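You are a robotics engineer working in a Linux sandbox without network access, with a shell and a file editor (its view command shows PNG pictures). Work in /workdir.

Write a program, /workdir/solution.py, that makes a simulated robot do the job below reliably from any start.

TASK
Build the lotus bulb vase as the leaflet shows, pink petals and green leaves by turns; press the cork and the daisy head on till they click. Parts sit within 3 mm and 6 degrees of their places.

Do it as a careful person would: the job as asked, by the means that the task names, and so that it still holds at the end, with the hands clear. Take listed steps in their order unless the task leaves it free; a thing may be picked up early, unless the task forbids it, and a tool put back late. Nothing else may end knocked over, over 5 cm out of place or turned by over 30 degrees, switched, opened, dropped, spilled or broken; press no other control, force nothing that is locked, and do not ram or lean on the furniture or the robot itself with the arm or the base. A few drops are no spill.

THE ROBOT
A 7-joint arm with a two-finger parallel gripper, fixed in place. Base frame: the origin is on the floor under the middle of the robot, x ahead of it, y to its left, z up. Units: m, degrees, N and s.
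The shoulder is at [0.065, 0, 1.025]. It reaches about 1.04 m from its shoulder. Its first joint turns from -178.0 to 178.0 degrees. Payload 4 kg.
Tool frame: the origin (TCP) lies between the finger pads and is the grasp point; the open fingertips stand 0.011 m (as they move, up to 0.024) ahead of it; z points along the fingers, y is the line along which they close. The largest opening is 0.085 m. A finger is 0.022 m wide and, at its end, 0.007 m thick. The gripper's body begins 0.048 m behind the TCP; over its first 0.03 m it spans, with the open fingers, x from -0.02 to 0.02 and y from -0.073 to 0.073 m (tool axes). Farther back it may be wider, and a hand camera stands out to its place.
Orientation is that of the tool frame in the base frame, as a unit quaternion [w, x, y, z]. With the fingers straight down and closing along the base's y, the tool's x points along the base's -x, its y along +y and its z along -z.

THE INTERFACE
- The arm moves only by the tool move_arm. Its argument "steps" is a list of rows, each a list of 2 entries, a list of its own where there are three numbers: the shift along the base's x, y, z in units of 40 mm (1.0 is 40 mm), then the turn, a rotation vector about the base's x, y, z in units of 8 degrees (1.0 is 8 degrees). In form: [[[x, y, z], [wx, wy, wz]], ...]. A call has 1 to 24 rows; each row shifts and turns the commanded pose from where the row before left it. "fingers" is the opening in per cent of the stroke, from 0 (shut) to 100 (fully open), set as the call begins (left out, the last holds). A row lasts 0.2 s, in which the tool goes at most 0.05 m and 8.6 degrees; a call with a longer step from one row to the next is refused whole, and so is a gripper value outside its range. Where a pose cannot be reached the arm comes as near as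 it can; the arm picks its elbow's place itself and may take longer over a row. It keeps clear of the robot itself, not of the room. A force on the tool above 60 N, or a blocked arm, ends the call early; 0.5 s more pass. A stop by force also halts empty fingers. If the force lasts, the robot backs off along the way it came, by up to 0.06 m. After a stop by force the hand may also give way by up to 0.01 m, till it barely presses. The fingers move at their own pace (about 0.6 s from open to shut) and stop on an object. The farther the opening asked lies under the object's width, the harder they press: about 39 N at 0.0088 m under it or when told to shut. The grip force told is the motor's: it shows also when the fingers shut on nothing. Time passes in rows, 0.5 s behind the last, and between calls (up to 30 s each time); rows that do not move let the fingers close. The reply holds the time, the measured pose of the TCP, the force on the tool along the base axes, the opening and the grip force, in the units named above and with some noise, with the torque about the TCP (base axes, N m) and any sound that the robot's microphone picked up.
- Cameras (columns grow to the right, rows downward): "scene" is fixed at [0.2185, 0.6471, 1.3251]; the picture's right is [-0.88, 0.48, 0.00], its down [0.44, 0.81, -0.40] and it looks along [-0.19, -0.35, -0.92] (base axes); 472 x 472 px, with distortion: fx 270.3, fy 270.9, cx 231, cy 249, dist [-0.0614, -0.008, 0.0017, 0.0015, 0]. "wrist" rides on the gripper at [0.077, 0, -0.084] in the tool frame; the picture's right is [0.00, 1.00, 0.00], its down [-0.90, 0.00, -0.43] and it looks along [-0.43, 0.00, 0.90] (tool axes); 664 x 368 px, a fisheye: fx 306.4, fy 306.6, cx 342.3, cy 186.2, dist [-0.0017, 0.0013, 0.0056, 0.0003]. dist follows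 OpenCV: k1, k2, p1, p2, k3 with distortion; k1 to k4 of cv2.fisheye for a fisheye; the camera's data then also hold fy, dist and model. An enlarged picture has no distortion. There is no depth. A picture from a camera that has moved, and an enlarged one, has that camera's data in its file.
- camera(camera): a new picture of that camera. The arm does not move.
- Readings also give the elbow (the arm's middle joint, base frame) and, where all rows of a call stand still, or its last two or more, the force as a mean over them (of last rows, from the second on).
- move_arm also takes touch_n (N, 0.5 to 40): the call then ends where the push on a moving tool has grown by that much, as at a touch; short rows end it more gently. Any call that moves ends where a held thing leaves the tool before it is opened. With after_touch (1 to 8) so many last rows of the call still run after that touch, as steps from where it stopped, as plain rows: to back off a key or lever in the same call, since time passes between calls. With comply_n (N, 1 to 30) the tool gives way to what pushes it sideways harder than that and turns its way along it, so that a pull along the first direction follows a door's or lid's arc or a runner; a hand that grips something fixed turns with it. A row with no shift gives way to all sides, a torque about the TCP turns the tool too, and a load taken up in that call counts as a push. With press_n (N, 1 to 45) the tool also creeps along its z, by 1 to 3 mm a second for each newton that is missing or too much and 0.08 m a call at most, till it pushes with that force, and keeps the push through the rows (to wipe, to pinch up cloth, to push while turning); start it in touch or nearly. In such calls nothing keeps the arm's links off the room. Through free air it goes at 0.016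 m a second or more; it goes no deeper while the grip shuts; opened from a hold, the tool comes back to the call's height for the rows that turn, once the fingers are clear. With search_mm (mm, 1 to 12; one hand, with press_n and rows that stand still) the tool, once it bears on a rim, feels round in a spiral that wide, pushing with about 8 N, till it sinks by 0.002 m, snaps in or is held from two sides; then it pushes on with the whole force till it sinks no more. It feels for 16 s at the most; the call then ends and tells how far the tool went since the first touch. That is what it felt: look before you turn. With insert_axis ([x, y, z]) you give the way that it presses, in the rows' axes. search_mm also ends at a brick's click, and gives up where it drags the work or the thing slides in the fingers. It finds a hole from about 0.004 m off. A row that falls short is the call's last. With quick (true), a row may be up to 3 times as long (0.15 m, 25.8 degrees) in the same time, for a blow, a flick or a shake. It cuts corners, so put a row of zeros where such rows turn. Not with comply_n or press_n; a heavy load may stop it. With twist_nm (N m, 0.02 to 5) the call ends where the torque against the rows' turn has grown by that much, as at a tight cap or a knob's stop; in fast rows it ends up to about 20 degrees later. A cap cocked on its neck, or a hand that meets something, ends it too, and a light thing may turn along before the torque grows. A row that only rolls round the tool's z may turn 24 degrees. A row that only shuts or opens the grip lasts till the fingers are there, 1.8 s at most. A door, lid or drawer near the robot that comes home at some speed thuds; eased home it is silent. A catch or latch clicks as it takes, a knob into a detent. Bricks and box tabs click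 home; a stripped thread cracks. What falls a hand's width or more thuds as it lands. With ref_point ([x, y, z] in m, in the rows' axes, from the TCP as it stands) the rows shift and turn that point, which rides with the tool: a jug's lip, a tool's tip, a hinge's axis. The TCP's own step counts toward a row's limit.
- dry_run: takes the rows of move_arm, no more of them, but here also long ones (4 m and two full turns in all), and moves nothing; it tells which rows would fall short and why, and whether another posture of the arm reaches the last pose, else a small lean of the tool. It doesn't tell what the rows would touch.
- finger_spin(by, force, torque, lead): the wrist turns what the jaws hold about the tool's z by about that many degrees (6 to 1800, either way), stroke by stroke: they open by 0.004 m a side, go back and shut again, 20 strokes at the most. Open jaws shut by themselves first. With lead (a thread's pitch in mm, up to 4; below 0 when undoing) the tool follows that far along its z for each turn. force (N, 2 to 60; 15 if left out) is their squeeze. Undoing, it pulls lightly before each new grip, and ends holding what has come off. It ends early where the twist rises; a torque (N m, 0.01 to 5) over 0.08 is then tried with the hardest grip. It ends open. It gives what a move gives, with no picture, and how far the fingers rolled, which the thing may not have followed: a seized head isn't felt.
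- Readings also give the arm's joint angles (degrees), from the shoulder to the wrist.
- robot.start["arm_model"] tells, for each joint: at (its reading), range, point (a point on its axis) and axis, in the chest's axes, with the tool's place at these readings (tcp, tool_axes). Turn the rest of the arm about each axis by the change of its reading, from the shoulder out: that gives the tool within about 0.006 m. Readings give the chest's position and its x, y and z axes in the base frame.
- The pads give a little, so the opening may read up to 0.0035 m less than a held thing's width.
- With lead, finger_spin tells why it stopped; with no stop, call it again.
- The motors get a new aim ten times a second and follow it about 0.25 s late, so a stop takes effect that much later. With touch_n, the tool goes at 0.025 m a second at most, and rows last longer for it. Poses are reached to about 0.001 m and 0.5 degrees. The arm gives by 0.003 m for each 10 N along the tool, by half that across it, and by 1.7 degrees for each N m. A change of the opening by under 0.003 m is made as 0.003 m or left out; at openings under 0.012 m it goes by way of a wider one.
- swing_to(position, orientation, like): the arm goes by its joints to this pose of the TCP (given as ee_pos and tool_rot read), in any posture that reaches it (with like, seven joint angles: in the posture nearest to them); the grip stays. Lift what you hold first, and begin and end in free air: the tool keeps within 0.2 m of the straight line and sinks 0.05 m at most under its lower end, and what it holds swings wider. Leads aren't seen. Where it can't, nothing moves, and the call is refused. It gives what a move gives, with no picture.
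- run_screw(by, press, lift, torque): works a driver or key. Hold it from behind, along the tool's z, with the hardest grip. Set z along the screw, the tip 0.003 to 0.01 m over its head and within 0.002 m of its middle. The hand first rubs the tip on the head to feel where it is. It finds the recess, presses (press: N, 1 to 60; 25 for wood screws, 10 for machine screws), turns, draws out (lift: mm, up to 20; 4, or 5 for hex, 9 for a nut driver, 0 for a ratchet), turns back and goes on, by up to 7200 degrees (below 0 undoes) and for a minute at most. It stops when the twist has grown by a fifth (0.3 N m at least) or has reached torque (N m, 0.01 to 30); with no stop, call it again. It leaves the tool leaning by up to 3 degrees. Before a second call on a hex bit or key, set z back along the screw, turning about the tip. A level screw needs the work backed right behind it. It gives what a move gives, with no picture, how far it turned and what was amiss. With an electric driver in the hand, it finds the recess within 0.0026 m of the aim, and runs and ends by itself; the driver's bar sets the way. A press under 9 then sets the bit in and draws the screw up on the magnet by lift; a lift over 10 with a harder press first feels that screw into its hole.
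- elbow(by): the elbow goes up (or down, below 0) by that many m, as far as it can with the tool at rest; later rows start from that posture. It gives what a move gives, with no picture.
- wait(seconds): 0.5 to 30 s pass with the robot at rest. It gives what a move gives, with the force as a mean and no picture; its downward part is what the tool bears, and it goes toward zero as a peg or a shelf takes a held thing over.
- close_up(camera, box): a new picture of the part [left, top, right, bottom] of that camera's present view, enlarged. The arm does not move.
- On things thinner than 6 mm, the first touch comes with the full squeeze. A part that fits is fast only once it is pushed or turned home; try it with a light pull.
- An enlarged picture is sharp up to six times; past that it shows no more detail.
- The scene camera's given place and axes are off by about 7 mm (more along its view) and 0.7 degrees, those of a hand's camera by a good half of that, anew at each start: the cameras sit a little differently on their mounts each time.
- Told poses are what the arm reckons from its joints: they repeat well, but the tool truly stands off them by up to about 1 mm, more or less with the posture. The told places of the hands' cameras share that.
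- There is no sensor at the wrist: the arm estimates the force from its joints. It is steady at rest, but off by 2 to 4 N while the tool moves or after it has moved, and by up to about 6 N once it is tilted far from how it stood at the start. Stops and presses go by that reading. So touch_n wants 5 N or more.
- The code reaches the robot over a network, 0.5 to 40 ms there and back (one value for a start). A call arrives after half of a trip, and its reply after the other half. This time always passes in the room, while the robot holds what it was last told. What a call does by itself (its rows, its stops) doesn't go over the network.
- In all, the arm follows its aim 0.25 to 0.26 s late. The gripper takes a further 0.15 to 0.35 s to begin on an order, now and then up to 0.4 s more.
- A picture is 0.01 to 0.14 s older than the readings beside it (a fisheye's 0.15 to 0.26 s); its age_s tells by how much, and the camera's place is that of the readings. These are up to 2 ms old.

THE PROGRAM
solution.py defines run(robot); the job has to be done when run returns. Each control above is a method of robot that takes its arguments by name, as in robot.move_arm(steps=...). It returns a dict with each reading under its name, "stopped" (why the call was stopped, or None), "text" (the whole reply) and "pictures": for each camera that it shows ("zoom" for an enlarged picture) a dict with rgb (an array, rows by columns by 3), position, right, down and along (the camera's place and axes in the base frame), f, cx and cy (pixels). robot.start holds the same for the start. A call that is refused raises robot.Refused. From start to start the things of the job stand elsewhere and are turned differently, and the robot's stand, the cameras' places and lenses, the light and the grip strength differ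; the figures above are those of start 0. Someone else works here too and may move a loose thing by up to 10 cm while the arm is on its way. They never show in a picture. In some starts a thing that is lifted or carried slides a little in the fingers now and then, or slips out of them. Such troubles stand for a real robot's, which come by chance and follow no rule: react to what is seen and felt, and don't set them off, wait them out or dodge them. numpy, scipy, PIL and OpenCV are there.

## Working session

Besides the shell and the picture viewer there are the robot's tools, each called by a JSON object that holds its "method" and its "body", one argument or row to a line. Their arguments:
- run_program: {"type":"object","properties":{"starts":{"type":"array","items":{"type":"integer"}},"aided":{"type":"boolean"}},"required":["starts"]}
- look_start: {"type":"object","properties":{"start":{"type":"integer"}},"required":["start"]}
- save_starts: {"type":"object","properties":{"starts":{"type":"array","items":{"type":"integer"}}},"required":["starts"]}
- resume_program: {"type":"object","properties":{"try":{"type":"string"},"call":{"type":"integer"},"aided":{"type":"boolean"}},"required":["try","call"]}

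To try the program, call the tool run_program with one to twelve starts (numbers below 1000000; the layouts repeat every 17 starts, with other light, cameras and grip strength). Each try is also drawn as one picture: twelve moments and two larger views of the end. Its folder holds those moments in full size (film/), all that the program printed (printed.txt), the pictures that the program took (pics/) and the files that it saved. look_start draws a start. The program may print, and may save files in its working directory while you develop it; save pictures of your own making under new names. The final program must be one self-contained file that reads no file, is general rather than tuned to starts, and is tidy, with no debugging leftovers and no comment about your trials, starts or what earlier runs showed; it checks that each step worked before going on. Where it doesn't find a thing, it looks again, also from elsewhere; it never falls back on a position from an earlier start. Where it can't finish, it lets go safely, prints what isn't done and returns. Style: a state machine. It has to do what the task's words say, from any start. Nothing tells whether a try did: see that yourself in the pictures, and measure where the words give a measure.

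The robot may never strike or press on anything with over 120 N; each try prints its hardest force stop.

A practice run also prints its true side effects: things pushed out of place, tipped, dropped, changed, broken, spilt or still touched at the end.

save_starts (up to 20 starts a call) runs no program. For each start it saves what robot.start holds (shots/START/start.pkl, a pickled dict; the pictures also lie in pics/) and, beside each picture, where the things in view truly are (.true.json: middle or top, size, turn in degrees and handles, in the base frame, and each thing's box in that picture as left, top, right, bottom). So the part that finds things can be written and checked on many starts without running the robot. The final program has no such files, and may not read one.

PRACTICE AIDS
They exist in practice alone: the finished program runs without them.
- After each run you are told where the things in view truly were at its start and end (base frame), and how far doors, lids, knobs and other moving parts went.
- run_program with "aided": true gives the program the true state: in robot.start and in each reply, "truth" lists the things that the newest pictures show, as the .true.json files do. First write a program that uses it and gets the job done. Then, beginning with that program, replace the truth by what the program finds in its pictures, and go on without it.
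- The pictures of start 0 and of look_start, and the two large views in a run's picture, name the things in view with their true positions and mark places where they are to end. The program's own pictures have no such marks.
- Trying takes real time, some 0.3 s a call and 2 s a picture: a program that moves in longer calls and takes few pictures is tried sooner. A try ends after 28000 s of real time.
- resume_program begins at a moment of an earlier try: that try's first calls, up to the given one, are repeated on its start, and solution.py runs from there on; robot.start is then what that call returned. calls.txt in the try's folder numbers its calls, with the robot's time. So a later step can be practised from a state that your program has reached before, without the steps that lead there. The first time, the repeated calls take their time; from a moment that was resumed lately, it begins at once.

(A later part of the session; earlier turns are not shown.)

```bash
cd /workdir && cat src/65_lookout.py src/50_scene.py
```

```text
# ----------------------------------------------------------------------------------- lookout

class Match(namedtuple("Match", "merit support pose")):
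    """A fitted pose, how well colours and edges agree with it roughly, and the share of its outline that is met exactly."""

    @property
    def score(self):
        return self.merit + 0.5 * self.support

    @property
    def convincing(self):
        return self.score > 0.72 and self.support > 0.37

    @property
    def certain(self):
        return self.merit > Lookout.SURE and self.support > 0.8


class Lookout:
    """Takes the camera about to find things, and keeps the scene up to date."""
    SURE, FAINT = 0.72, 0.42  # merits
    PRESENT = 0.55  # the score that is enough for a part that is expected there
    # How a part may have turned (degrees) and slid (mm along the tool's x and z) between the pads.
    SLIDES = ([(0, x, z) for x, z in sorted(product((0, 4, -4, 8, -8), (0, 4, -4, 8)), key=length)] +
              [(angle, x, z) for angle in (-7, 7, -15, 15) for x, z in ((0, 0), (0, 4), (0, -4), (4, 0), (-4, 0), (0, 8))])

    def __init__(self, planner):
        self.planner, self.arm, self.camera, self.scene = planner, planner.arm, planner.camera, planner.scene
        self.white = None

    def perch(self, bearing):
        """A high pose of the hand that overlooks the table."""
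        return frame(hand_turn(bearing, tipped(bearing + 180, 30)), self.arm.shoulder + 0.47 * heading(bearing) + 0.095 * UP)

    def overview(self, bearing):
        self.planner.travel(self.perch(bearing))
        self.arm.rest()
        return self.camera.wide()

    def view(self, points, radius, distance, slant, avoid=(), skip=()):
        points = np.reshape(points, (-1, 3))
        self.planner.travel(self.planner.viewpoint(points, distance, slant, avoid, skip))
        self.arm.rest()
        return self.camera.zoom(points.mean(0), radius)

    def find_disc(self):
        """Sweeps the table until the disc shows; returns the overview that has it."""
        heights = self.arm.shoulder[2] - np.arange(0.16, 0.34, 0.015)
        for bearing in (45, 15, 75, -15, 105):
            wide = self.overview(bearing)
            rough = spot_disc(wide, self.arm.shoulder + 0.58 * heading(bearing), 0.32, heights).pose
            if rough is None:
                continue
            close = self.camera.zoom(origin(rough), 0.11)
            merit, pose = spot_disc(close, origin(rough), 0.13, rough[2, 3] + np.arange(-0.03, 0.031, 0.006))
            if merit > 1.3:
                pose = fit(DISC, pose, [close], (5, 5, 7.6, 0.01, 0.01, 3), reaches=(5, 3, 1.5, 1))[0]
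                self.set_disc(pose)
                self.white = np.median(wide.sample(wide.project(place(pose, circle(35 * MM, 0, 5 * MM)[0]))), 0)
                return wide
        raise Setback("the disc is nowhere to be seen")

    def set_disc(self, pose):
        self.scene.disc.pose, self.scene.table = pose, pose[2, 3] - Disc.THICKNESS

    def find_fixtures(self, overviews):
        scene = self.scene
        scene.leaflet.pose = spot_leaflet(overviews, scene, self.white, self.arm.shoulder).pose
        for board, sighting in zip(scene.boards, spot_boards(overviews, scene, self.white)):
            board.pose = sighting.pose

    def calibrate(self):
        """Looks at the disc from all round, which tells where the camera sits and where the disc is.

        The farthest slot becomes the first, a petal's, since the hand has more room to lean with a petal.
        """
        disc, shots, sightings = self.scene.disc, [], []
        for _ in range(5):
            shot = self.view(origin(disc.pose), 0.09, 0.25, 33, [shot.eye for shot in shots], (disc,))
            merit, rough = spot_disc(shot, origin(disc.pose), 0.11, disc.pose[2, 3] + np.arange(-0.012, 0.013, 0.006))
            if merit < 1.3:
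                raise Setback("the disc is not where it was")
            shots.append(shot)
            sightings.append(fit(DISC, DISC.twin(rough, disc.pose), [shot], (5, 5, 6, 3, 3, 3), reaches=(4, 3, 1.5, 0.5, 0.3))[0])
        pose = self.camera.calibrate(shots, sightings)
        self.set_disc(DISC.twin(pose, yawed(azimuth(origin(pose) - self.arm.shoulder))))

    def survey(self):
        scene = self.scene
        overviews = [self.find_disc()]
        bearing = azimuth(origin(scene.disc.pose) - self.arm.shoulder)
        overviews += [self.overview(bearing + aside) for aside in (22, -25)]
        self.find_fixtures(overviews)
        self.calibrate()
        self.find_fixtures(overviews)
        sticks, trimmings = (board.pose for board in scene.boards)
        shots = [self.view(place(sticks, 0.03 * UP), 0.15, 0.36, 25)]
        shots.append(self.view(place(sticks, 0.03 * UP), 0.15, 0.36, 25, [shots[0].eye]))
        shots += [self.view(place(trimmings, [x, y, 0.01]), 0.15, 0.36, 15)
                  for x, y in ((-0.08, -0.08), (0.08, -0.08), (0.08, 0.14), (-0.08, 0.14))]
        for board, near in zip(scene.boards, (shots[:2], shots[2:])):
            board.pose = refit_board(board, near).pose
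        self.enter(shots)

    def enter(self, shots):
        """Gives the parts the best sightings in these pictures as their places, and doubtful ones as leads."""
        scene = self.scene
        sketches = [Sketch(shot, scene, self.white) for shot in shots]
        for large in (True, False):
            missing = {part.shape: part for part in scene.parts if part.pose is None and (part.shape is BULB) == large}
            found = [(merit, shape, pose) for shape, part in missing.items() for sketch in sketches
                     for merit, pose in sketch.sightings(part) if merit > self.FAINT]
            for merit, shape, pose in sorted(found, key=first, reverse=True):
                taken = any(length(shape.middle(pose) - other.shape.middle(other.pose)) < 0.012
                            for other in scene.parts if other.pose is not None)
                unplaced = [part for part in scene.parts if part.shape is shape and part.pose is None and part.last is None]
                if unplaced and not taken:
                    unplaced[0].pose, unplaced[0].last = (pose, None) if merit > self.SURE else (None, pose)

    def search(self, part, leads):
        """Follows these leads (each a list of poses near one spot), and then looks ever farther over the table."""
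        board = self.scene.boards[0 if isinstance(part.shape, Stick) else 1]
        around = part.shape.middle(leads[-1][0]) if leads else origin(board.pose)
        studied = np.zeros((0, 3))
        for lead in chain(leads, self.leads(part, around)):
            middle = part.shape.middle(lead[0])
            if (length(studied - middle) > 0.025).all():
                studied = np.r_[studied, [middle]]
                if self.study(part, lead):
                    if length(part.shape.middle(part.pose) - middle) > 0.02:
                        self.study(part, [part.pose])
                    return
        raise Lost(f"the {part.name} is nowhere to be seen")

    def leads(self, part, around):
        """Sweeps the table outwards from a point, and yields what looks somewhat like the part."""
        scene = self.scene
        grid = np.r_[around[:2], scene.table + 0.015] + 0.17 * np.array(list(product(range(-4, 5), range(-4, 5), [0])))
        reach = length((grid - self.arm.shoulder)[:, :2])
        spots = grid[(reach > 0.28) & (reach < 0.95) & (length(grid - origin(scene.disc.pose)) < 0.55)]
        visits = sorted(product(spots, (15, 32)), key=lambda visit: length(visit[0] - around) + visit[1] / 100)
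        for spot, slant in visits[:40]:
            with suppress(Setback):
                sketch = Sketch(self.view(spot, 0.14, 0.34, slant), scene, self.white)
                yield from ([pose] for merit, pose in sorted(sketch.sightings(part), key=first)[:-3:-1] if merit > self.FAINT)

    def study(self, part, guesses):
        """Looks at a spot from three sides, and fits the part there however it may lie or lean."""
        scene, shape = self.scene, part.shape
        middle, points, shots = shape.middle(guesses[0]), place(guesses[0], shape.balls[:, :3]), []
        for _ in range(3):
            with suppress(Setback):
                shots.append(self.view(points, 0.075, 0.25, 28, [shot.eye for shot in shots], (part,)))
        if len(shots) < 2:
            return False
        sketches = [Sketch(shot, scene, self.white) for shot in shots]
        guesses = guesses + [pose for sketch in sketches for _, pose in sketch.sightings(part, middle, 0.06)]
        slack, reaches = (4, 4, 4, 8, 8, 10), (5, 4, 3, 2, 1.5, 1, 0.7)
        best = self.match(part, shots, guesses, slack, reaches=reaches)
        if not best.certain:
            others = (stick_poses(sketches, part, middle) if isinstance(shape, Stick) else
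                      tumbled_poses(sketches, part, shape.middle(best.pose)))
            best = self.match(part, shots, [best.pose] + others, slack, reaches=reaches)
        if best.convincing:
            part.pose = scene.settled(shape, best.pose)
        return best.convincing

    def confirm(self, part):
        """Measures a loose part anew from close by; False if it is not there."""
        middle = part.shape.middle(part.pose)
        self.arm.rest()
        shot = self.camera.zoom(middle, part.shape.extent() + 0.015)
        slack, about = (2, 2, 0.4, 1, 1, 3), frame(origin=middle)
        best = self.match(part, [shot], [part.pose], slack, about)
        if not best.certain:
            others = [pose for _, pose in Sketch(shot, self.scene, self.white, middle).sightings(part, middle)]
            best = self.match(part, [shot], [part.pose] + others, slack, about)
        if best.convincing:
            part.pose = self.scene.settled(part.shape, best.pose)
        return best.convincing

    def in_view(self, part):
        """The share of a part's outline that the fingers and the other things leave in view."""
        hand, eye = self.arm.pose, origin(self.arm.pose @ self.camera.mount)
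        points = place(part.pose, part.shape.outline(place(inverse(part.pose), eye))[0])
        clear = self.camera.past_fingers(place(inverse(hand), points), self.arm.opening)
        return np.mean(clear & ~self.scene.screen(part)(points, eye))

    def measure(self, part, guesses, slack):
        """Fits a part from where the hand is; a stick, which may be hidden or show end-on, from its side as well."""
        pose, radius, stick = guesses[0], part.shape.extent() + 0.008, isinstance(part.shape, Stick)
        shots = [self.camera.zoom(part.shape.middle(pose), radius)] if not stick or self.in_view(part) > 0.5 else []
        if stick:
            avoid = [place(pose, 0.25 * UP)] + [shot.eye for shot in shots]
            shots.append(self.view(place(pose, part.shape.balls[:, :3]), radius, 0.25, 28, avoid, (part,)))
        return self.match(part, shots, guesses, slack)

    def measure_base(self, base, point):
        """Fits the disc by its free slots, or a board by its edges and then its slots; either may have been nudged."""
        screen, mouths = self.scene.screen(base), self.scene.free_mouths(base)
        shot = self.camera.zoom(point, 0.07 if base is self.scene.disc else 0.11)
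        best = Sighting(1.0, base.pose) if base is self.scene.disc else refit_board(base, [shot], screen)
        if mouths and len(shot.outline(Slots(mouths), best.pose, screen)[0]) >= 15:
            steps, turns = (range(-12, 13, 4), range(-20, 21, 4)) if base is self.scene.disc else ([0], ())
            best = refit(Slots(mouths), best.pose, [shot], steps, turns, (2, 2, 0.3, 0.1, 0.1, 1), (3, 2, 1, 0.5, 0.3), screen)
        return best

    def measure_held(self, part, held):
        """How a part sits in the fingers: as it was taken unless the pictures show that it slid or turned."""
        arm, start = self.arm, self.arm.aim
        box = self.camera.box(part.shape.middle(arm.pose @ held), part.shape.extent() + 0.008)
        arm.follow([shifted(start, 5 * MM * (start[:3, 1] - axis_of(start)) + 5 * MM * UP)], step=4 * MM)
        echo = self.camera.enlarge(box)
        arm.follow([start], step=4 * MM)
        shot = self.camera.enlarge(box)
        shot.echoes.append(echo.image)
        twist = np.r_[0, 0, 0, 12 * np.abs(axis_of(held))] * isinstance(part.shape, Stick)
        best = self.match(part, [shot], [arm.pose @ held], twist + (2, 0.4, 0.15, 1, 1 if twist.any() else 3, 3), arm.pose)
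        if not best.certain:
            pivot = frame(origin=(fingertip(arm.opening) - 8 * MM) * UP)
            slides = [pivot @ frame(turn([0, 1, 0], angle), [x * MM, 0, z * MM]) @ inverse(pivot) for angle, x, z in self.SLIDES]
            guesses = [held @ yawed(angle) for angle in part.shape.spins] + [slide @ held for slide in slides]
            slid = self.match(part, [shot], [arm.pose @ guess for guess in guesses], twist + (3, 0.4, 3, 1, 6, 4), arm.pose)
            best = slid if slid.score > best.score + 0.1 else best
        return best

    def match(self, part, shots, guesses, slack, about=None, reaches=(3, 2, 1, 0.5, 0.3)):
        """Fits a part to pictures, trying one guess after another until it shows well."""
        scene = self.scene
        sketches = [Sketch(shot, scene, self.white, part.shape.middle(guesses[0])) for shot in shots]
        screen, best = scene.screen(part), Match(0.0, 0.0, guesses[0])
        for guess in guesses:
            shape = scene.showing(part.shape, guess)
            pose, support = fit(shape, guess, shots, slack, about, screen, reaches)
            merit = np.mean([sketch.merits(shape, pose, scene.table, screen=screen)[0] for sketch in sketches])
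            if Match(merit, support, pose).score > best.score + 0.04:
                best = Match(merit, support, pose)
            if best.certain:
                break
        return best


# ------------------------------------------------------------------------------------- scene

class Thing:
    """Something on the table; while its place is unknown `pose` is None, and `last` is where it may be."""

    def __init__(self, name, shape, pose=None):
        self.name, self.shape, self.pose, self.last = name, shape, pose, None

    def forget(self):
        if self.pose is not None:
            self.pose, self.last = None, self.pose

    def balls(self):
        return place_balls(self.pose, self.shape.balls)

    def solids(self):
        return [planes @ inverse(self.pose) for planes in self.shape.solids]


def depth_in(planes, points):
    """How far points are outside a convex solid; below zero they are inside it."""
    return (points @ planes[:, :3].T + planes[:, 3]).max(-1)


class Scene:
    """The table and everything known to be on it."""
    NEAR = 0.02

    def __init__(self, table):
        self.table, self.ground = table, Thing("table", Shape(), frame())
        self.disc, self.leaflet = Thing("disc", DISC), Thing("leaflet", Leaflet())
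        self.boards = [Thing("petal board", PETAL_BOARD), Thing("trimmings board", TRIMMINGS_BOARD)]
        self.parts = [Thing(name, shape) for name, shape in
                      [("large ring", LARGE_RING), ("bulb", BULB), ("small ring", SMALL_RING), ("cork", CORK)] +
                      4 * [("petal", PETAL)] + 4 * [("leaf", LEAF)] + [("stem", STEM), ("daisy", DAISY)]]

    def known(self, skip=()):
        return [thing for thing in [self.disc, self.leaflet] + self.boards + self.parts
                if thing.pose is not None and thing not in skip]

    def floor(self, points):
        """The height of the table, board, holder or disc under each point."""
        height = np.full(points.shape[:-1], self.table)
        for thing in self.known([self.leaflet]):
            for planes in thing.solids():
                over = depth_in(planes[:-1], points) < 0
                height = np.where(over, np.maximum(height, -planes[-1, 3]), height)
        return height

    def sunk(self, shape, pose):
        """How far the shape reaches into what is under it."""
        balls = place_balls(pose, shape.balls)
        return (self.floor(balls[:, :3]) + balls[:, 3] - balls[:, 2]).max()

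    def dropped(self, shape, pose):
        """The pose moved up or down until the shape rests on what is under it."""
        return shifted(pose, UP * self.sunk(shape, pose))

    def laid(self, shape, pose):
        """The pose turned and lowered into the nearest way of resting on a level floor."""
        middle = frame(origin=shape.middle(pose))
        ups = np.array([resting(0, tilt, twist + angle)[2] for tilt, twist, sunk in shape.rests if not sunk for angle in shape.turns])
        up = pose[:3, :3] @ ups[(ups @ pose[2, :3]).argmax()]
        return self.dropped(shape, middle @ frame(swing(up, UP)) @ inverse(middle) @ pose)

    def settled(self, shape, pose):
        """The pose made to rest exactly on what is under it, if it nearly does so."""
        laid = self.laid(shape, pose)
        return laid if gap(laid, pose)[1] < 4 and length(shape.middle(laid) - shape.middle(pose)) < 2.5 * MM else pose

    def room_for(self, part, pose):
        """The gap between a part at this pose and the nearest other part."""
        balls = place_balls(pose, part.shape.balls)
        others = np.concatenate([thing.balls() for thing in self.known([part])])
        return np.min(length(balls[:, None, :3] - others[:, :3]) - balls[:, 3:] - others[:, 3], initial=self.NEAR)

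    def showing(self, shape, pose):
        """The shape without the part of it that stands in a slot."""
        sunk = round(self.sunk(shape, pose) / MM)
        return shape.above(sunk if sunk > 3 and tilt_of(pose) < 35 else 0)

    def free_mouths(self, base):
        """The slots of a thing that no part stands in or lies on."""
        taken = np.concatenate([thing.balls() for thing in self.known()] + [np.zeros((0, 4))])[:, :3]
        return [mouth for mouth in base.shape.mouths if (length(taken - place(base.pose, origin(mouth))) > 6 * MM).all()]

    def screen(self, *skip):
        """A test for which points the other things hide from an eye."""
        balls = np.concatenate([thing.balls() for thing in self.known(skip)] + [np.zeros((0, 4))])
        balls[:, 3] = np.maximum(balls[:, 3] + 0.5 * MM, 3 * MM)
        solids = [planes for thing in self.known(skip + (self.leaflet,)) for planes in thing.solids()]

        def hidden(points, eye):
            sight, middles = unit(points - eye), balls[:, :3] - eye
            ahead = sight @ middles.T
            crossed = (middles ** 2).sum(1) - ahead ** 2 < balls[:, 3] ** 2
            behind = (crossed & (ahead > 0) & (ahead < length(points - eye)[:, None] + balls[:, 3] - 2 * MM)).any(1)
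            for planes, back in product(solids, (0, 5 * MM, 12 * MM)):
                behind |= depth_in(planes, points - back * sight) < -0.5 * MM
            return behind
        return hidden

    def claims(self, path, part):
        """Whether a line of sight ends on the leaflet, on the bulb or on another part of the same kind."""
        for thing in self.known([part]):
            if thing is self.leaflet and depth_in(thing.solids()[0], path).min() < -Leaflet.MARGIN:
                return True
            if thing.shape in (BULB, part.shape):
                balls = thing.balls()
                if (length(path[:, None] - balls[:, :3]) - np.maximum(balls[:, 3], 4 * MM)).min() < 0:
                    return True
        return False

    def gaps(self, hands, opening, skip=(), load=np.zeros((0, 4))):
        """For each hand pose, the gap from the hand and its load to the table and to each thing."""
        body = np.r_[beads(hand_dots(opening), 0), load]
        points = body[:, :3] @ hands[:, :3, :3].transpose(0, 2, 1) + origin(hands)[:, None]
        radii = np.broadcast_to(body[:, 3], points.shape[:2])
        columns = [(points[..., 2] - radii).min(1) - self.table]
        for thing in self.known(skip):
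            nearest = np.full(len(hands), self.NEAR)
            for planes in thing.solids():
                low = points[..., 2] - radii < self.NEAR - planes[-1, 3]
                np.minimum.at(nearest, np.nonzero(low)[0], depth_in(planes, points[low]) - radii[low])
            if len(thing.shape.balls):
                nearest = np.minimum(nearest, self.ball_gaps(thing.balls(), hands, opening, load))
            columns.append(nearest)
        return np.stack(columns, 1)

    def ball_gaps(self, balls, hands, opening, load):
        middle = balls[:, :3].mean(0)
        balls = np.r_[[[*middle, (length(balls[:, :3] - middle) + balls[:, 3]).max()]], balls]
        local = np.concatenate([(balls[:, :3] - origin(hands)[:, None]) @ hands[:, :3, :3],
                                np.broadcast_to(balls[:, 3:], (len(hands), len(balls), 1))], 2)

        def gaps(some):
            nearest = box_gaps(some, opening).min(-1)
            if len(load):
                nearest = np.minimum(nearest, (length(some[..., None, :3] - load[:, :3]) - load[:, 3]).min(-1) - some[..., 3])
            return nearest

        nearest = np.full(len(hands), self.NEAR)
        close = np.nonzero(gaps(local[:, 0]) < self.NEAR)[0]
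        for start in range(0, len(close), 100):
            nearest[close[start:start + 100]] = gaps(local[close[start:start + 100], 1:]).min(1)
        return nearest
```

```bash
cd /workdir && cat src/60_planner.py
```

```text
# ----------------------------------------------------------------------------------- planner

class Berth(namedtuple("Berth", "base local entry spare seat")):
    """A place for a part: on which thing and where on it, how far the part slides in, how far short it may be
    let go, and which of its seats in the vase this is (None for a stopover on the way there)."""

    @property
    def pose(self):
        return self.base.pose @ self.local

    @property
    def way_out(self):
        return axis_of(self.pose) if self.entry else UP


Plan = namedtuple("Plan", "grip opening hand berth release")


class Planner:
    """Chooses grips, viewpoints and paths that the arm reaches and that keep clear of everything."""
    BACK_OFF, HEADROOM, LET_GO = 0.045, 0.16, 6 * MM
    TURNS = [hand_turn(yaw, tipped(towards, lean)) for yaw in range(0, 360, 30)
             for towards, lean in [(0, 0), *product(range(0, 360, 45), (12, 24, 36))]]

    def __init__(self, arm, camera, scene):
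        self.arm, self.camera, self.scene = arm, camera, scene
        self.failed = []

    def effort(self, hands, openings, skip=(), margin=8 * MM, least=0.6 * MM):
        """How awkward each hand pose is; infinite where it is out of reach or touches something."""
        ease = self.arm.ease(hands)
        corners = hand_dots(openings[0])[::3]
        usable = (ease > 0) & ((hands[:, 2, :3] @ corners.T).min(1) + hands[:, 2, 3] > self.scene.table)
        cost = np.full(len(hands), np.inf)
        if usable.any():
            gaps = np.min([self.scene.gaps(hands[usable], opening, skip) for opening in openings], 0)
            cost[usable] = (np.clip(1 - ease[usable] / 20, 0, 1) ** 2 + (np.clip(1 - gaps / margin, 0, 1) ** 2).sum(1) +
                            np.where(gaps.min(1) < least, np.inf, 0))
        for hand in self.failed:
            cost += (length(origin(hands) - origin(hand)) < 0.05) & ((hands[:, :3, :3] * hand[:3, :3]).sum((1, 2)) > 2.95)
        return cost

    def easiest(self, hands, opening, skip=()):
        hands = np.array(hands)
        return hands[np.argmin(self.effort(hands, (opening,), skip) + np.abs(self.arm.posture(hands)[4] - self.arm.joints[6]) / 1000)]

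    def holds(self, part, grips, pose, room):
        """For each grip of a part at this pose, opened by `room`: the least effort, and the hand's pose that has it."""
        turned = np.array([pose @ yawed(angle) for angle in part.shape.turns if angle % 15 == 0])
        hands = turned @ np.array([grip.hand for grip in grips])[:, None]
        costs = np.abs(self.arm.posture(hands)[4] - self.arm.joints[6]) / 1000 + (np.maximum(lean_of(hands) - 35, 0) / 25) ** 2
        costs[self.arm.ease(hands @ frame(origin=-self.BACK_OFF * UP)) < 0] = np.inf
        for width in {grip.width for grip in grips}:
            some = np.isfinite(costs) & [[grip.width == width] for grip in grips]
            costs[some] += self.effort(hands[some], (width + room, width), (part,))
        return costs.min(1), hands[np.arange(len(grips)), costs.argmin(1)]

    def plan(self, part, seats, stopovers, hold=None):
        """How to take a part to one of its seats, or to one of the `stopovers()` from which it can be taken there.

        `hold` is the grip in which it already is, if any.
        """
        grips = part.shape.grips + (hold,) * (hold is not None)
        own = np.array([np.inf if grip is hold else grip.cost for grip in grips])
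        take, hands, room = np.where(np.isinf(own), 0, np.inf), [None] * len(grips), 0.0
        for room in (14 * MM, 8 * MM, 4 * MM) * (hold is None):
            take, hands = self.holds(part, grips, part.pose, room)
            take += own
            if np.isfinite(take.min()):
                break

        def place_in(berth):
            return self.holds(part, grips, shifted(berth.pose, berth.spare * berth.way_out), self.LET_GO)

        berths, places = list(seats), [place_in(berth) for berth in seats]
        costs = np.array([cost for cost, _ in places]).reshape(-1, len(grips))
        if not seats or (take + costs).min() > (own + costs).min() + 4.5:
            berths += stopovers()
            places += [place_in(berth) for berth in berths[len(seats):]]
            costs = np.array([cost for cost, _ in places])
        onward = np.array([np.inf if seats and berth.seat is None else 0.0 for berth in berths])
        for _ in range(2):
            finish = (costs + onward[:, None]).min(0)
            onward = np.minimum(onward, 1 + (costs + own + finish).min(1))
        total = take + costs + onward[:, None]
        if not np.isfinite(total.min()):
            raise OutOfGrasp(f"there is no way to move the {part.name}")
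        to, by = np.unravel_index(total.argmin(), total.shape)
        room = min(room, 6 * MM) if grips[by].sink.any() else room
        return Plan(grips[by], min(grips[by].width + room, STROKE), hands[by], berths[to], places[to][1][by])

    def resting_places(self, part):
        spot, middle = self.free_spot(part), frame(origin=-part.shape.middle(frame()))
        poses = [frame(resting(yaw, tilt, twist), spot) @ middle for tilt, twist, sunk in chain(part.shape.rests, part.shape.topples)
                 if not sunk for yaw in range(0, 360, 30 if tilt % 180 else 360)]
        poses = np.array([self.scene.dropped(part.shape, pose) for pose in poses])
        return [Berth(self.scene.ground, pose, 0, 4 * MM, None) for pose in poses[self.roomy(part, poses)]]

    def roomy(self, part, poses):
        """Which of these poses keep a part well away from all others, or as far as can be."""
        rooms = np.array([self.scene.room_for(part, pose) for pose in poses])
        return rooms > min(rooms.max() - MM, 12 * MM)

    def stick_stands(self, part):
        """The free slots of the petal board, and the rails, across which a stick lies with room for the fingers under it."""
        (holder, rails), depth = self.scene.boards, Board.SLOT_DEPTH * MM
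        middle = frame(origin=-part.shape.middle(frame()))
        return ([Berth(holder, along(mouth, -depth), depth, 0, None) for mouth in self.scene.free_mouths(holder)] +
                [Berth(rails, frame(resting(yaw, 90, 90), BRIDGE) @ middle, 0, 0, None) for yaw in (-15, 0, 15, 165, 180, 195)])

    def landing(self, part, held):
        """The hand's pose above a free spot that holds a part as nearly at rest as the hand can turn it."""
        scene, shape, spot = self.scene, part.shape, self.free_spot(part)
        poses = [frame(rotation) @ held for rotation in self.TURNS]
        poses = np.array([scene.dropped(shape, shifted(pose, spot - shape.middle(pose))) for pose in poses])
        poses = poses[self.roomy(part, poses)]
        hands = np.array([shifted(pose, 0.02 * UP) for pose in poses]) @ inverse(held)
        topple = np.array([gap(scene.laid(shape, pose), pose)[1] for pose in poses])
        return hands[np.argmin(self.effort(hands, (self.arm.opening,), (part,), margin=0.03) + topple / 20 + lean_of(hands) / 60)]

    def free_spot(self, part):
        """The place on a board, or on the block that held the sticks, that has the most level room round it."""
        grid = np.array(list(product(np.arange(-0.1, 0.101, 0.01), np.arange(-0.11, 0.111, 0.01), [Board.THICKNESS * MM])))
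        spots = np.concatenate([place(board.pose, grid) for board in self.scene.boards])
        spots[:len(grid), 2] = self.scene.floor(spots[:len(grid)])
        room = np.zeros(len(spots))
        for radius in np.arange(0.005, 0.06, 0.005):
            floor = self.scene.floor(spots[:, None] + radius * heading(np.arange(0, 360, 15)))
            room[(np.abs(floor - spots[:, 2:]).max(1) < MM) & (room > radius - 0.006)] = radius
        others = np.concatenate([thing.balls() for thing in self.scene.known([part])])
        apart = (length(spots[:, None, :2] - others[:, :2]) - others[:, 3]).min(1)
        reach = length((spots - self.arm.shoulder)[:, :2])
        return spots[np.argmax(3 * np.minimum(room, apart) + np.minimum(apart, 0.1) - 0.2 * np.abs(reach - 0.52))]

    def touches(self, part):
        """The best poses of the shut hand with its tip on top of a part and clear of any step beside it, and their costs."""
        balls, hands, costs = part.balls(), [], []
        tops = balls[:, :3] + balls[:, 3:] * UP
        misses = 0.5 * length(balls[:, :3] - part.shape.middle(part.pose)) - tops[:, 2]
        misses -= misses.min()
        for index, rotation in product([index for index in np.argsort(misses)[:7] if misses[index] < 4.5 * MM], self.TURNS):
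            dots = hand_dots(0) @ rotation.T
            hands.append(frame(rotation, tops[index] - dots[dots[:, 2] < dots[:, 2].min() + 0.1 * MM].mean(0)))
            costs.append(misses[index] / 0.01)
        hands = np.array(hands)
        raised = self.effort(frame(origin=3 * MM * UP) @ hands, (0,), (part,), margin=5 * MM, least=2.5 * MM)
        costs = np.array(costs) + self.effort(hands, (0,), (part,)) + np.minimum(raised, 4) + lean_of(hands) / 10
        return hands[np.argsort(costs)[:24]], np.sort(costs)[:24]

    def drag(self, part):
        """Two poses of the shut hand between which its tip drags a part to where it is easier to take."""
        scene, shape, (hands, costs) = self.scene, part.shape, self.touches(part)
        away = unit((origin(scene.disc.pose) - self.arm.shoulder) * [1, 1, 0])
        brink = min(shape.middle(part.pose) @ away, *[origin(board.pose) @ away - 0.07 for board in scene.boards])
        sunk, room = max(scene.sunk(shape, part.pose), 0), np.clip(scene.room_for(part, part.pose), MM, 2 * MM)
        own, best = [grip.cost for grip in shape.grips], (np.inf,)
        for way, distance in product(heading(np.arange(0, 360, 15)), (0.025, 0.05, 0.08)):
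            path = [shifted(part.pose, share * distance * way) for share in np.linspace(0.125, 1, 8)]
            if shape.middle(path[-1]) @ away > brink and all(
                    scene.sunk(shape, pose) < sunk + MM and scene.room_for(part, pose) > room - MM for pose in path):
                take = min((self.holds(part, shape.grips, scene.laid(shape, path[-1]), 8 * MM)[0] + own).min(), 15)
                ends = [frame(origin=share * distance * way) @ hands for share in (0.5, 1)]
                total = costs + sum(self.effort(end, (0,), (part,)) for end in ends) / 2 + take + 20 * distance
                best = min(best, (total.min(), hands[total.argmin()], ends[1][total.argmin()]), key=first)
        if np.isinf(best[0]):
            raise Setback(f"there is no way to drag the {part.name}")
        return best[1:]

    def viewpoint(self, points, distance, slant, avoid=(), skip=()):
        """A hand pose that shows the points from about `slant` degrees off the vertical, and not from where `avoid` are."""
        point, sight = points.mean(0), self.camera.mount[:3, :3] @ turn([1, 0, 0], 12) @ UP
        hands = np.array([frame(r, point - r @ (origin(self.camera.mount) + distance * sight)) for r in self.TURNS])
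        eyes = origin(hands @ self.camera.mount)
        cost = self.effort(hands, (STROKE,), margin=0.02, least=0.012) + ((between(eyes - point, UP) - slant) / 15) ** 2
        cost += np.abs(self.arm.posture(hands)[4] - self.arm.joints[6]) / 200 + lean_of(hands) / 60
        for eye in avoid:
            cost += 3 * np.clip(1 - between(eyes - point, eye - point) / (1.5 * slant + 10), 0, 1)
        if np.isinf(cost.min()):
            raise Setback("there is no place to look from")
        screen = self.scene.screen(*skip)
        return hands[min(np.argsort(cost)[:60], key=lambda index: cost[index] + 5 * screen(points, eyes[index]).mean())]

    def sweep(self, start, end):
        """Closely spaced hand poses on an arc round the shoulder, with the last joint staying in its range."""
        ends = [origin(pose) - self.arm.shoulder for pose in (start, end)]
        bearings = azimuth(ends[0]) + np.array([0, wrap(azimuth(ends[1]) - azimuth(ends[0]))])
        rolls = [self.arm.posture(pose)[4] for pose in (start, end)]
        rolls = [roll if abs(roll) < 172 else self.arm.joints[6] + wrap(roll - self.arm.joints[6]) for roll in rolls]
        yaws = [bearing + roll + wrap(hand_yaw(pose) - bearing - roll) for pose, bearing, roll in zip((start, end), bearings, rolls)]
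        count = int(max(gap(start, end)[0] / 0.011, (abs(yaws[1] - yaws[0]) + between(axis_of(start), axis_of(end))) / 2.2)) + 2
        table = np.array([[length(e[:2]), e[2], bearing, yaw, *-axis_of(pose)]
                          for e, bearing, yaw, pose in zip(ends, bearings, yaws, (start, end))])
        return np.array([frame(hand_turn(row[3], unit(row[4:])), self.arm.shoulder + row[0] * heading(row[2]) + row[1] * UP)
                         for row in np.linspace(*table, count)])

    def climbs(self, pose, height):
        """Ways from a pose up to a height: straight, drawn towards the shoulder, and with less lean."""
        inward = unit((self.arm.shoulder - origin(pose)) * [1, 1, 0])
        for pull, upright in ((0, 0), (0, 0.8), (0.7, 0), (0.35, 3)):
            rotation = hand_turn(hand_yaw(pose), unit(upright * UP - axis_of(pose)))
            yield self.sweep(pose, frame(rotation, origin(pose) + max(height - pose[2, 3], 0) * (UP + pull * inward)))

    def route(self, start, goal, margin, skip, load):
        """A clear way up, across and down, as a list of legs; a load is kept low and an empty hand high."""
        ends = np.array([start, goal])
        needed = np.minimum(self.scene.gaps(ends, self.arm.opening, skip, load).min(0) - 0.7 * MM, margin)
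        lowest = self.scene.table + (0 if len(load) or gap(start, goal)[0] < 0.04 else self.HEADROOM)

        def clear(leg):
            return (self.arm.ease(leg).min() > min(self.arm.ease(ends).min(), 0) - 3 and
                    (self.scene.gaps(leg, self.arm.opening, skip, load) > needed).all())

        for height in max(origin(ends)[:, 2].min(), lowest) + np.arange(0, 0.3, 0.025):
            for up, down in product(*[filter(clear, self.climbs(pose, height)) for pose in ends]):
                across = self.sweep(up[-1], down[-1])
                if clear(across):
                    return [up, across, down[::-1]]
        return []

    def way_to(self, goal, skip, load):
        """Hand poses through free air, if need be by way of a high, upright one or with less room to spare."""
        arm = self.arm
        bearing = azimuth(origin(arm.aim) + origin(goal) - 2 * arm.shoulder)
        home = frame(hand_turn(bearing), (arm.shoulder + 0.5 * heading(bearing)) * [1, 1, 0] + (self.scene.table + 0.3) * UP)
        for margin, stops in product((12 * MM, 4 * MM), ([arm.aim, goal], [arm.aim, home, goal])):
            routes = [self.route(a, b, margin, skip, load) for a, b in zip(stops, stops[1:])]
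            if all(routes):
                return [pose for leg in chain(*routes) for pose in leg[::-3][::-1] if gap(leg[0], pose) > (1e-6, 1e-3)] + [goal]
        return None

    def set_fingers(self, opening):
        """Gives the empty fingers an opening, after drawing them back from whatever they would meet or pinch."""
        arm = self.arm
        hands = np.array([along(arm.aim, -back) for back in (0, 0.015, 0.03, 0.045)])
        gaps = np.min([self.scene.gaps(hands, width) for width in (opening, (opening + arm.opening) / 2)], (0, 2))
        clearest = np.argmax(np.minimum(gaps, 6 * MM))
        if clearest:
            arm.follow([hands[clearest]], step=0.01)
        arm.grip(opening)

    def travel(self, goal, skip=(), load=np.zeros((0, 4))):
        arm, way = self.arm, self.way_to(goal, skip, load)
        arrived = way is not None and arm.follow(way)
        if arrived:
            arm.raise_elbow()
            if gap(arm.pose, goal)[0] > 3 * MM or gap(arm.pose, goal)[1] > 2:
                arm.follow([goal], step=0.01)
        if not arrived or gap(arm.pose, goal)[0] > 4 * MM or gap(arm.pose, goal)[1] > 3:
            self.failed.append(goal)
            raise Setback(f"the hand did not get where it should ({arm.stopped or 'no way there'})")
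```

```bash
cd /workdir && python3 story.py 065_start125 | head -60; ls runs/065_start125; cat dev/log.py | head -120
```

```text
== 065_start125
large ring #46: p0/0>disc
bulb #74: p0/0>disc
small ring #102: p0/0>bulb
cork #130: p10/10>bulb PRESS
petal #185: p5/7>disc !196 SLIP; st 1.06/0.81 [244 485 779 ] t90 st 1.04/0.66 [244 485 779 ] t90
petal #220: p78/12>trimmings !233 SLIP; st 0.94/0.84 [483 129 768] t90 st 0.87/0.87 [483 130 768] t90
petal #255: p65/25>trimmings !268 SLIP; st 1.02/0.85 [522 132 773] t91
petal #281: !281 no way to move the petal; DRAG st 1.00/0.82 [507 121 772] t90
petal #300: !300 no way to move the petal; DRAG st 1.03/0.78 [505 120 772] t84 st 1.01/0.77 [505 120 772] t84
petal #328: p65/19>trimmings !347 trimmings board is not whe; !349 SLIP; st 0.88/0.75 [572 131 774] t94
petal #362: p0/4>disc
petal #390: p0/4>disc
petal #423: p20/17>disc
petal #461: p60/34>petal !470 fingers missed the petal; st 0.89/0.65 [572 131 775 ] t94
petal #484: p60/30>petal !492 fingers missed the petal; st 0.89/0.73 [572 130 774] t93
petal #505: p60/30>petal !516 fingers missed the petal; st 0.98/0.64 [571 130 773] t92
petal #529: p60/30>petal !537 fingers missed the petal; st 0.89/0.74 [572 130 774] t92
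petal #550: p60/30>petal !559 fingers missed the petal; st 0.99/0.60 [571 130 773] t90
petal #572: p60/30>petal !581 fingers missed the petal; st 0.90/0.65 [571 130 773] t89
petal #594: p78/11>trimmings !607 fingers missed the petal; st 0.92/0.77 [570 129 772] t88
petal #620: p115/27>trimmings !632 fingers missed the petal; st 0.99/0.54 [571 130 772] t86
petal #645: p115/29>trimmings !657 fingers missed the petal; st 0.94/0.66 [573 129 771] t86
petal #671: p115/29>trimmings !679 fingers met something on t; st 0.98/0.63 [573 129 771] t86
petal #692: p78/8>trimmings !700 fingers met something on t; st 0.93/0.72 [573 129 771] t86
petal #713: p102/16>trimmings !721 fingers met something on t; st 0.92/0.70 [573 129 771] t87
petal #733: p78/9>trimmings !749 fingers met something on t; st 0.99/0.69 [573 129 770] t88
petal #761: p115/28>trimmings !768 fingers met something on t; st 0.93/0.64 [573 129 770] t88
petal #780: p102/14>trimmings !792 fingers missed the petal; st 0.90/0.76 [575 126 770] t88
petal #804: p78/10>trimmings !811 fingers met something on t; st 0.85/0.65 [575 126 770] t88
petal #825: p102/14>trimmings !836 fingers missed the petal; st 0.89/0.67 [571 121 768] t90
petal #851: p102/12>trimmings !858 fingers met something on t; st 0.88/0.65 [572 121 769] t89
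petal #870: p78/11>trimmings !879 fingers met something on t; st 0.96/0.60 [571 121 768] t90
petal #893: p115/25>trimmings !902 fingers missed the petal; GIVE_UP
calls.txt
ck046.pkl
ck074.pkl
ck102.pkl
ck130.pkl
ck185.pkl
ck199.pkl
ck220.pkl
ck236.pkl
ck255.pkl
ck271.pkl
ck281.pkl
ck290.pkl
ck300.pkl
ck309.pkl
ck328.pkl
ck352.pkl
ck362.pkl
ck390.pkl
ck423.pkl
ck461.pkl
ck473.pkl
ck484.pkl
ck495.pkl
ck505.pkl
ck519.pkl
ck529.pkl
ck540.pkl
ck550.pkl
ck562.pkl
ck572.pkl
ck584.pkl
ck594.pkl
ck610.pkl
ck620.pkl
ck635.pkl
ck645.pkl
ck660.pkl
ck671.pkl
ck682.pkl
ck692.pkl
ck703.pkl
ck713.pkl
ck724.pkl
ck733.pkl
ck752.pkl
ck761.pkl
ck771.pkl
ck780.pkl
ck795.pkl
ck804.pkl
ck814.pkl
ck825.pkl
ck839.pkl
ck851.pkl
ck861.pkl
ck870.pkl
ck882.pkl
ck893.pkl
film
film.png
held018.pkl
held024.pkl
held030.pkl
held038.pkl
held072.pkl
held079.pkl
held086.pkl
held093.pkl
log.txt
o016_c_largering.jpg
o018_largering.jpg
o021_largering.jpg
o022_c_bulb.jpg
o024_bulb.jpg
o027_bulb.jpg
o028_c_smallring.jpg
o030_smallring.jpg
o032_bulb.jpg
o034_bulb.jpg
o035_smallring.jpg
o036_c_cork.jpg
o038_cork.jpg
o040_bulb.jpg
o041_cork.jpg
o042_cork.jpg
o043_c_petal.jpg
o044_s_petal.jpg
o045_s_petal.jpg
o046_s_petal.jpg
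o047_s_petal.jpg
o048_s_petal.jpg
o049_s_petal.jpg
o050_c_petal.jpg
o051_s_petal.jpg
o052_s_petal.jpg
o053_s_petal.jpg
o054_s_petal.jpg
o055_s_petal.jpg
o056_s_petal.jpg
o057_c_petal.jpg
o058_s_petal.jpg
o059_s_petal.jpg
o060_s_petal.jpg
o061_s_petal.jpg
o062_s_petal.jpg
o063_s_petal.jpg
o064_s_petal.jpg
o065_s_petal.jpg
o066_s_petal.jpg
o067_s_petal.jpg
o068_s_petal.jpg
o069_s_petal.jpg
o070_c_petal.jpg
o072_petal.jpg
o074_s_petal.jpg
o075_s_petal.jpg
o076_s_petal.jpg
o077_c_petal.jpg
o079_petal.jpg
o083_petal.jpg
o084_c_petal.jpg
o086_petal.jpg
o090_petal.jpg
o091_c_petal.jpg
o093_petal.jpg
o097_petal.jpg
o098_c_petal.jpg
o099_s_petal.jpg
o100_s_petal.jpg
o101_s_petal.jpg
o102_c_petal.jpg
o103_s_petal.jpg
o104_s_petal.jpg
o105_s_petal.jpg
o106_c_petal.jpg
o107_s_petal.jpg
o108_s_petal.jpg
o109_s_petal.jpg
o110_c_petal.jpg
o111_s_petal.jpg
o112_s_petal.jpg
o113_s_petal.jpg
o114_c_petal.jpg
o115_s_petal.jpg
o116_s_petal.jpg
o117_s_petal.jpg
o118_c_petal.jpg
o119_s_petal.jpg
o120_s_petal.jpg
o121_s_petal.jpg
o122_c_petal.jpg
o123_s_petal.jpg
o124_s_petal.jpg
o125_s_petal.jpg
o126_c_petal.jpg
o127_s_petal.jpg
o128_s_petal.jpg
o129_s_petal.jpg
o130_c_petal.jpg
o131_s_petal.jpg
o132_s_petal.jpg
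o133_s_petal.jpg
o134_c_petal.jpg
o135_s_petal.jpg
o136_s_petal.jpg
o137_s_petal.jpg
o138_c_petal.jpg
o139_s_petal.jpg
o140_s_petal.jpg
o141_s_petal.jpg
o142_c_petal.jpg
o143_s_petal.jpg
o144_s_petal.jpg
o145_s_petal.jpg
o146_c_petal.jpg
o147_s_petal.jpg
o148_s_petal.jpg
o149_s_petal.jpg
o150_c_petal.jpg
o151_s_petal.jpg
o152_s_petal.jpg
o153_s_petal.jpg
o154_c_petal.jpg
o155_s_petal.jpg
o156_s_petal.jpg
o157_s_petal.jpg
o158_c_petal.jpg
o159_s_petal.jpg
o160_s_petal.jpg
o161_s_petal.jpg
o162_c_petal.jpg
o163_s_petal.jpg
o164_s_petal.jpg
o165_s_petal.jpg
o166_c_petal.jpg
o167_s_petal.jpg
o168_s_petal.jpg
o169_s_petal.jpg
o170_c_petal.jpg
o171_s_petal.jpg
o172_s_petal.jpg
o173_s_petal.jpg
o174_c_petal.jpg
pics
printed.txt
shot001.pkl
shot002.pkl
shot003.pkl
shot004.pkl
shot005.pkl
shot006.pkl
shot007.pkl
shot008.pkl
shot009.pkl
shot010.pkl
shot011.pkl
shot012.pkl
shot013.pkl
shot014.pkl
shot015.pkl
shot016.pkl
shot017.pkl
shot018.pkl
shot019.pkl
shot020.pkl
shot021.pkl
shot022.pkl
shot023.pkl
shot024.pkl
shot025.pkl
shot026.pkl
shot027.pkl
shot028.pkl
shot029.pkl
shot030.pkl
shot031.pkl
shot032.pkl
shot033.pkl
shot034.pkl
shot035.pkl
shot036.pkl
shot037.pkl
shot038.pkl
shot039.pkl
shot040.pkl
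shot041.pkl
shot042.pkl
shot043.pkl
shot044.pkl
shot045.pkl
shot046.pkl
shot047.pkl
shot048.pkl
shot049.pkl
shot050.pkl
shot051.pkl
shot052.pkl
shot053.pkl
shot054.pkl
shot055.pkl
shot056.pkl
shot057.pkl
shot058.pkl
shot059.pkl
shot060.pkl
shot061.pkl
shot062.pkl
shot063.pkl
shot064.pkl
shot065.pkl
shot066.pkl
shot067.pkl
shot068.pkl
shot069.pkl
shot070.pkl
shot071.pkl
shot072.pkl
shot073.pkl
shot074.pkl
shot075.pkl
shot076.pkl
shot077.pkl
shot078.pkl
shot079.pkl
shot080.pkl
shot081.pkl
shot082.pkl
shot083.pkl
shot084.pkl
shot085.pkl
shot086.pkl
shot087.pkl
shot088.pkl
shot089.pkl
shot090.pkl
shot091.pkl
shot092.pkl
shot093.pkl
shot094.pkl
shot095.pkl
shot096.pkl
shot097.pkl
shot098.pkl
shot099.pkl
shot100.pkl
shot101.pkl
shot102.pkl
shot103.pkl
shot104.pkl
shot105.pkl
shot106.pkl
shot107.pkl
shot108.pkl
shot109.pkl
shot110.pkl
shot111.pkl
shot112.pkl
shot113.pkl
shot114.pkl
shot115.pkl
shot116.pkl
shot117.pkl
shot118.pkl
shot119.pkl
shot120.pkl
shot121.pkl
shot122.pkl
shot123.pkl
shot124.pkl
shot125.pkl
shot126.pkl
shot127.pkl
shot128.pkl
shot129.pkl
shot130.pkl
shot131.pkl
shot132.pkl
shot133.pkl
shot134.pkl
shot135.pkl
shot136.pkl
shot137.pkl
shot138.pkl
shot139.pkl
shot140.pkl
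shot141.pkl
shot142.pkl
shot143.pkl
shot144.pkl
shot145.pkl
shot146.pkl
shot147.pkl
shot148.pkl
shot149.pkl
shot150.pkl
shot151.pkl
shot152.pkl
shot153.pkl
shot154.pkl
shot155.pkl
shot156.pkl
shot157.pkl
shot158.pkl
shot159.pkl
shot160.pkl
shot161.pkl
shot162.pkl
shot163.pkl
shot164.pkl
shot165.pkl
shot166.pkl
shot167.pkl
shot168.pkl
shot169.pkl
shot170.pkl
shot171.pkl
shot172.pkl
shot173.pkl
shot174.pkl
shot175.pkl
solution.py

import time as _time, re as _re, functools as _ft
_LOG = open('log.txt', 'w'); _J = [None]; _C = [0]
def L(*a):
    print(*a, file=_LOG, flush=True)
class _Spy:
    def __init__(s, r): s.r = r
    def __getattr__(s, k):
        f = getattr(s.r, k)
        if k in ('start', 'Refused'): return f
        def g(**kw):
            _C[0] += 1
            r = f(**kw)
            if k == 'move_arm':
                opts = {a: b for a, b in kw.items() if a not in ('steps', 'insert_axis')}
                extra = [l for l in r['text'].split('\n') if not _re.match(r'(time|ee_pos|tool_rot|ft_force|torque|grip_width|grasp_force|joint angles|elbow|chest|joints allow|mean force|stopped)', l)]
                if r['stopped'] or extra or set(opts) - {'fingers'} or r['grasp_force'] > 5 and opts or abs(r['ft_force'][2]) > 8:
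                    L('     #%d' % _C[0], len(kw['steps']), opts, 'z%.1f' % (r['ee_pos'][2] * 1000), 'F', r['ft_force'], 'w%.1f' % (r['grip_width'] * 1000), r['grasp_force'], '|', (r['stopped'] or '').split(';')[0], '|', ' '.join(extra)[:260])
            return r
        return g
def _wrap(cls, name, post):
    f = getattr(cls, name)
    @_ft.wraps(f)
    def g(self, *a, **k):
        r = f(self, *a, **k); post(self, r, *a, **k); return r
    setattr(cls, name, g)
def _d(a, b):
    m = inverse(a) @ b
    return '%s mm %s deg' % (np.round(origin(m) * 1000, 2), np.round(np.degrees(turn_of(m[:3, :3])), 1))
_last = [None]
_wrap(Camera, 'enlarge', lambda s, r, *a, **k: _last.__setitem__(0, r))
def _post_measure(s, r, part, guesses, *a, **k):
    L('   measure', part.name, '%.2f/%.2f' % (r.merit, r.support), _d(guesses[0], r.pose), 'shot', _last[0].n, 'of', len(_M[1]), 'off axis', [int(between(q.eye - part.shape.middle(r.pose), axis_of(r.pose))) for q in _M[1]]); overlay(_last[0], [(part.shape, r.pose)], part.name.replace(' ', ''))
_wrap(Lookout, 'measure', _post_measure)
def _post_held(s, r, part, held):
    _post_measure(s, r, part, [s.arm.pose @ held]); pickle.dump((part.name, held, inverse(s.arm.pose) @ r.pose), open('held%03d.pkl' % _last[0].n, 'wb'))
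_wrap(Lookout, 'measure_held', _post_held)
_conf0 = Lookout.confirm
def _conf(s, part):
    old = part.shape.middle(part.pose); r = _conf0(s, part)
    L('   confirm', part.name, r, '%.2f/%.2f' % _M[0][:2], '%s tilt %.1f moved %s' % (np.round(part.shape.middle(part.pose) * 1000, 1), tilt_of(part.pose), np.round((part.shape.middle(part.pose) - old) * 1000, 1)), 'shot', _last[0].n)
    overlay(_last[0], [(part.shape, part.pose)], 'c_' + part.name.replace(' ', ''))
    return r
Lookout.confirm = _conf
_M = [None, None]
_wrap(Lookout, 'match', lambda s, r, part, shots, *a, **k: (_M.__setitem__(0, r), _M.__setitem__(1, shots)))
def _post_study(s, r, part, guesses):
    m = _M[0]
    L('   study', part.name, r, '%.2f/%.2f' % m[:2], np.round(part.shape.middle(m.pose) * 1000, 1), 'axis az %.0f tilt %.1f' % (azimuth(axis_of(m.pose)), tilt_of(m.pose)), 'x tilt %.1f' % between(m.pose[:3, 0], UP), 'sunk %.1f' % (s.scene.sunk(part.shape, m.pose) * 1000), 'from', np.round(part.shape.middle(guesses[0]) * 1000), 'shots', [q.n for q in _M[1]], 'cpu %.0f' % _time.process_time())
    for q in _M[1]: overlay(q, [(part.shape, m.pose)], 's_' + part.name.replace(' ', ''))
_wrap(Lookout, 'study', _post_study)
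_wrap(Lookout, 'enter', lambda s, r, *a: L('   missing', [p.name for p in s.scene.parts if p.pose is None]))
_wrap(Planner, 'plan', lambda s, r, part, *a, **k: L('   plan w%.0f cost %.2f lean %.0f->%.0f roll %.0f->%.0f final %s' % (r.grip.width * 1000, r.grip.cost, -1 if r.hand is None else between(-axis_of(r.hand), UP), between(-axis_of(r.release), UP), s.arm.posture(r.release if r.hand is None else r.hand)[4], s.arm.posture(r.release)[4], (r.berth.base.name, r.berth.seat)), np.round(origin(r.grip.hand) * 1000, 1), 'pitch %.0f' % between(-axis_of(r.grip.hand), UP), 'open %.0f' % (r.opening * 1000), 'cpu %.0f' % _time.process_time()))
_fit0 = fit
def fit(shape, guess, *a, **k):
    r = _fit0(shape, guess, *a, **k)
    if isinstance(shape, Slots): L('   disc %.2f' % r[1], _d(guess, r[0]), 'shot', _last[0].n)
    return r
def _state(job):
    sc = job.scene; things = [sc.disc, sc.leaflet] + sc.boards + sc.parts
    return dict(things=[{k: v for k, v in vars(t).items() if k != 'shape'} for t in things], table=sc.table, mount=job.camera.mount, white=job.lookout.white,
                seated={sc.parts.index(p): s.seat for p, s in job.seated.items()}, shoulder=job.arm.shoulder, links=job.arm.links, aim=job.arm.aim, n=_N[0], call=_C[0], lens=job.camera.lens)
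def _restore(job, d):
    sc = job.scene
    for t, v in zip([sc.disc, sc.leaflet] + sc.boards + sc.parts, d['things']):
        vars(t).update(v)
        if t.last is not None and t.last.shape == (3,): t.last = frame(origin=t.last) if t.pose is None else None
    sc.table = d['table']; job.camera.mount = d['mount']; job.lookout.white = d['white']; job.seated = {}
    for i, s in d['seated'].items(): job.seated[sc.parts[i]] = next(b for b in job.free_seats(sc.parts[i].name) if b.seat == s)
    job.once_seated = set(job.seated); job.arm.aim = job.arm.pose if d['aim'] is None else d['aim']; _N[0] = d['n']; _C[0] = d['call'] + 2
def _logged(name):
    f = getattr(Job, name)
    @_ft.wraps(f)
    def g(self, *a):
        L('%s %s #%d cpu %.0f' % (name.upper(), self.part.name if self.part else '', _C[0], _time.process_time()), *a[1:])
        if name == 'recover':
            print(_C[0], end=' ')
            if not isinstance(a[1], Setback): import traceback; print(''.join(traceback.format_exception(a[1])[-4:]))
        if name in ('choose', 'locate'):
            d = _state(self); d['lens'] = dict(d['lens'], rgb=np.zeros(d['lens']['rgb'].shape[:2] + (0,))); pickle.dump(d, open('ck%03d.pkl' % _C[0], 'wb'))
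            if len(self.seated) >= globals().get('STOP_AFTER', 99): return None
        if name in ('release', 'recover') and self.plan is not None and self.held is not None and self.plan.berth.base.pose is not None: L('   short %.2f' % (self.offset()[2] * 1000))
        _J[0] = self
        r = f(self, *a)
        if name == 'check': L('   off', _d(self.part.shape.twin(self.nearest_seat(self.part.pose).pose, self.part.pose), self.part.pose))
        return r
    setattr(Job, name, g)
for _n in 'survey choose locate approach grasp carry set_down insert press straighten release check leave recover back_out stand_back give_up find_disc drag centre put_down'.split():
    if hasattr(Job, _n): _logged(_n)
_run0 = run
def run(robot):
    if 'CHECKPOINTS' in globals():
        import base64; at = np.array(robot.wait(seconds=.5)['ee_pos'])
        d = min((pickle.loads(base64.b64decode(c)) for c in CHECKPOINTS), key=lambda d: 0 if d['aim'] is None else length(origin(d['aim']) - at))
        globals()['STOP_AFTER'] = len(d['seated']) + MORE; _C[0] = 0
        def _ainit(s, r):
            s.robot = r; s.clicked = False; s.shoulder = d['shoulder']; s.links = d['links']; s.take(r.wait(seconds=.5)); s.aim = s.pose
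        def _cinit(s, arm): s.arm = arm; s.lens = d['lens']
        Arm.__init__ = _ainit; Camera.__init__ = _cinit
        def _survey(self): _restore(self, d); return self.choose
        Job.survey = _survey
    _run0(_Spy(robot)); print('calls', _C[0], 'shots', _N[0], 'cpu %.0f' % _time.process_time())

_ta0 = Job.try_again
def _ta(self, force, by=(0, 0), rock=0.0):
    if rock: L('   rock', rock)
    return _ta0(self, force, by, rock)
Job.try_again = _ta
_follow0 = Arm.follow
def _follow(self, poses, **k):
    r = _follow0(self, poses, **k); j = _J[0]
    if 'touch_n' in k and j and j.held is not None and j.plan.berth.entry:
        L('       at', np.round(j.offset() * 1000, 1), 'aim', np.round(origin(inverse(j.target()) @ poses[-1] @ j.held)[:2] * 1000, 1))
    return r
Arm.follow = _follow
_rim0 = spot_rim
def spot_rim(shots, pose, half):
    r = _rim0(shots, pose, half); L('   rim %.2f' % r.merit, _d(pose, r.pose)); return r
```

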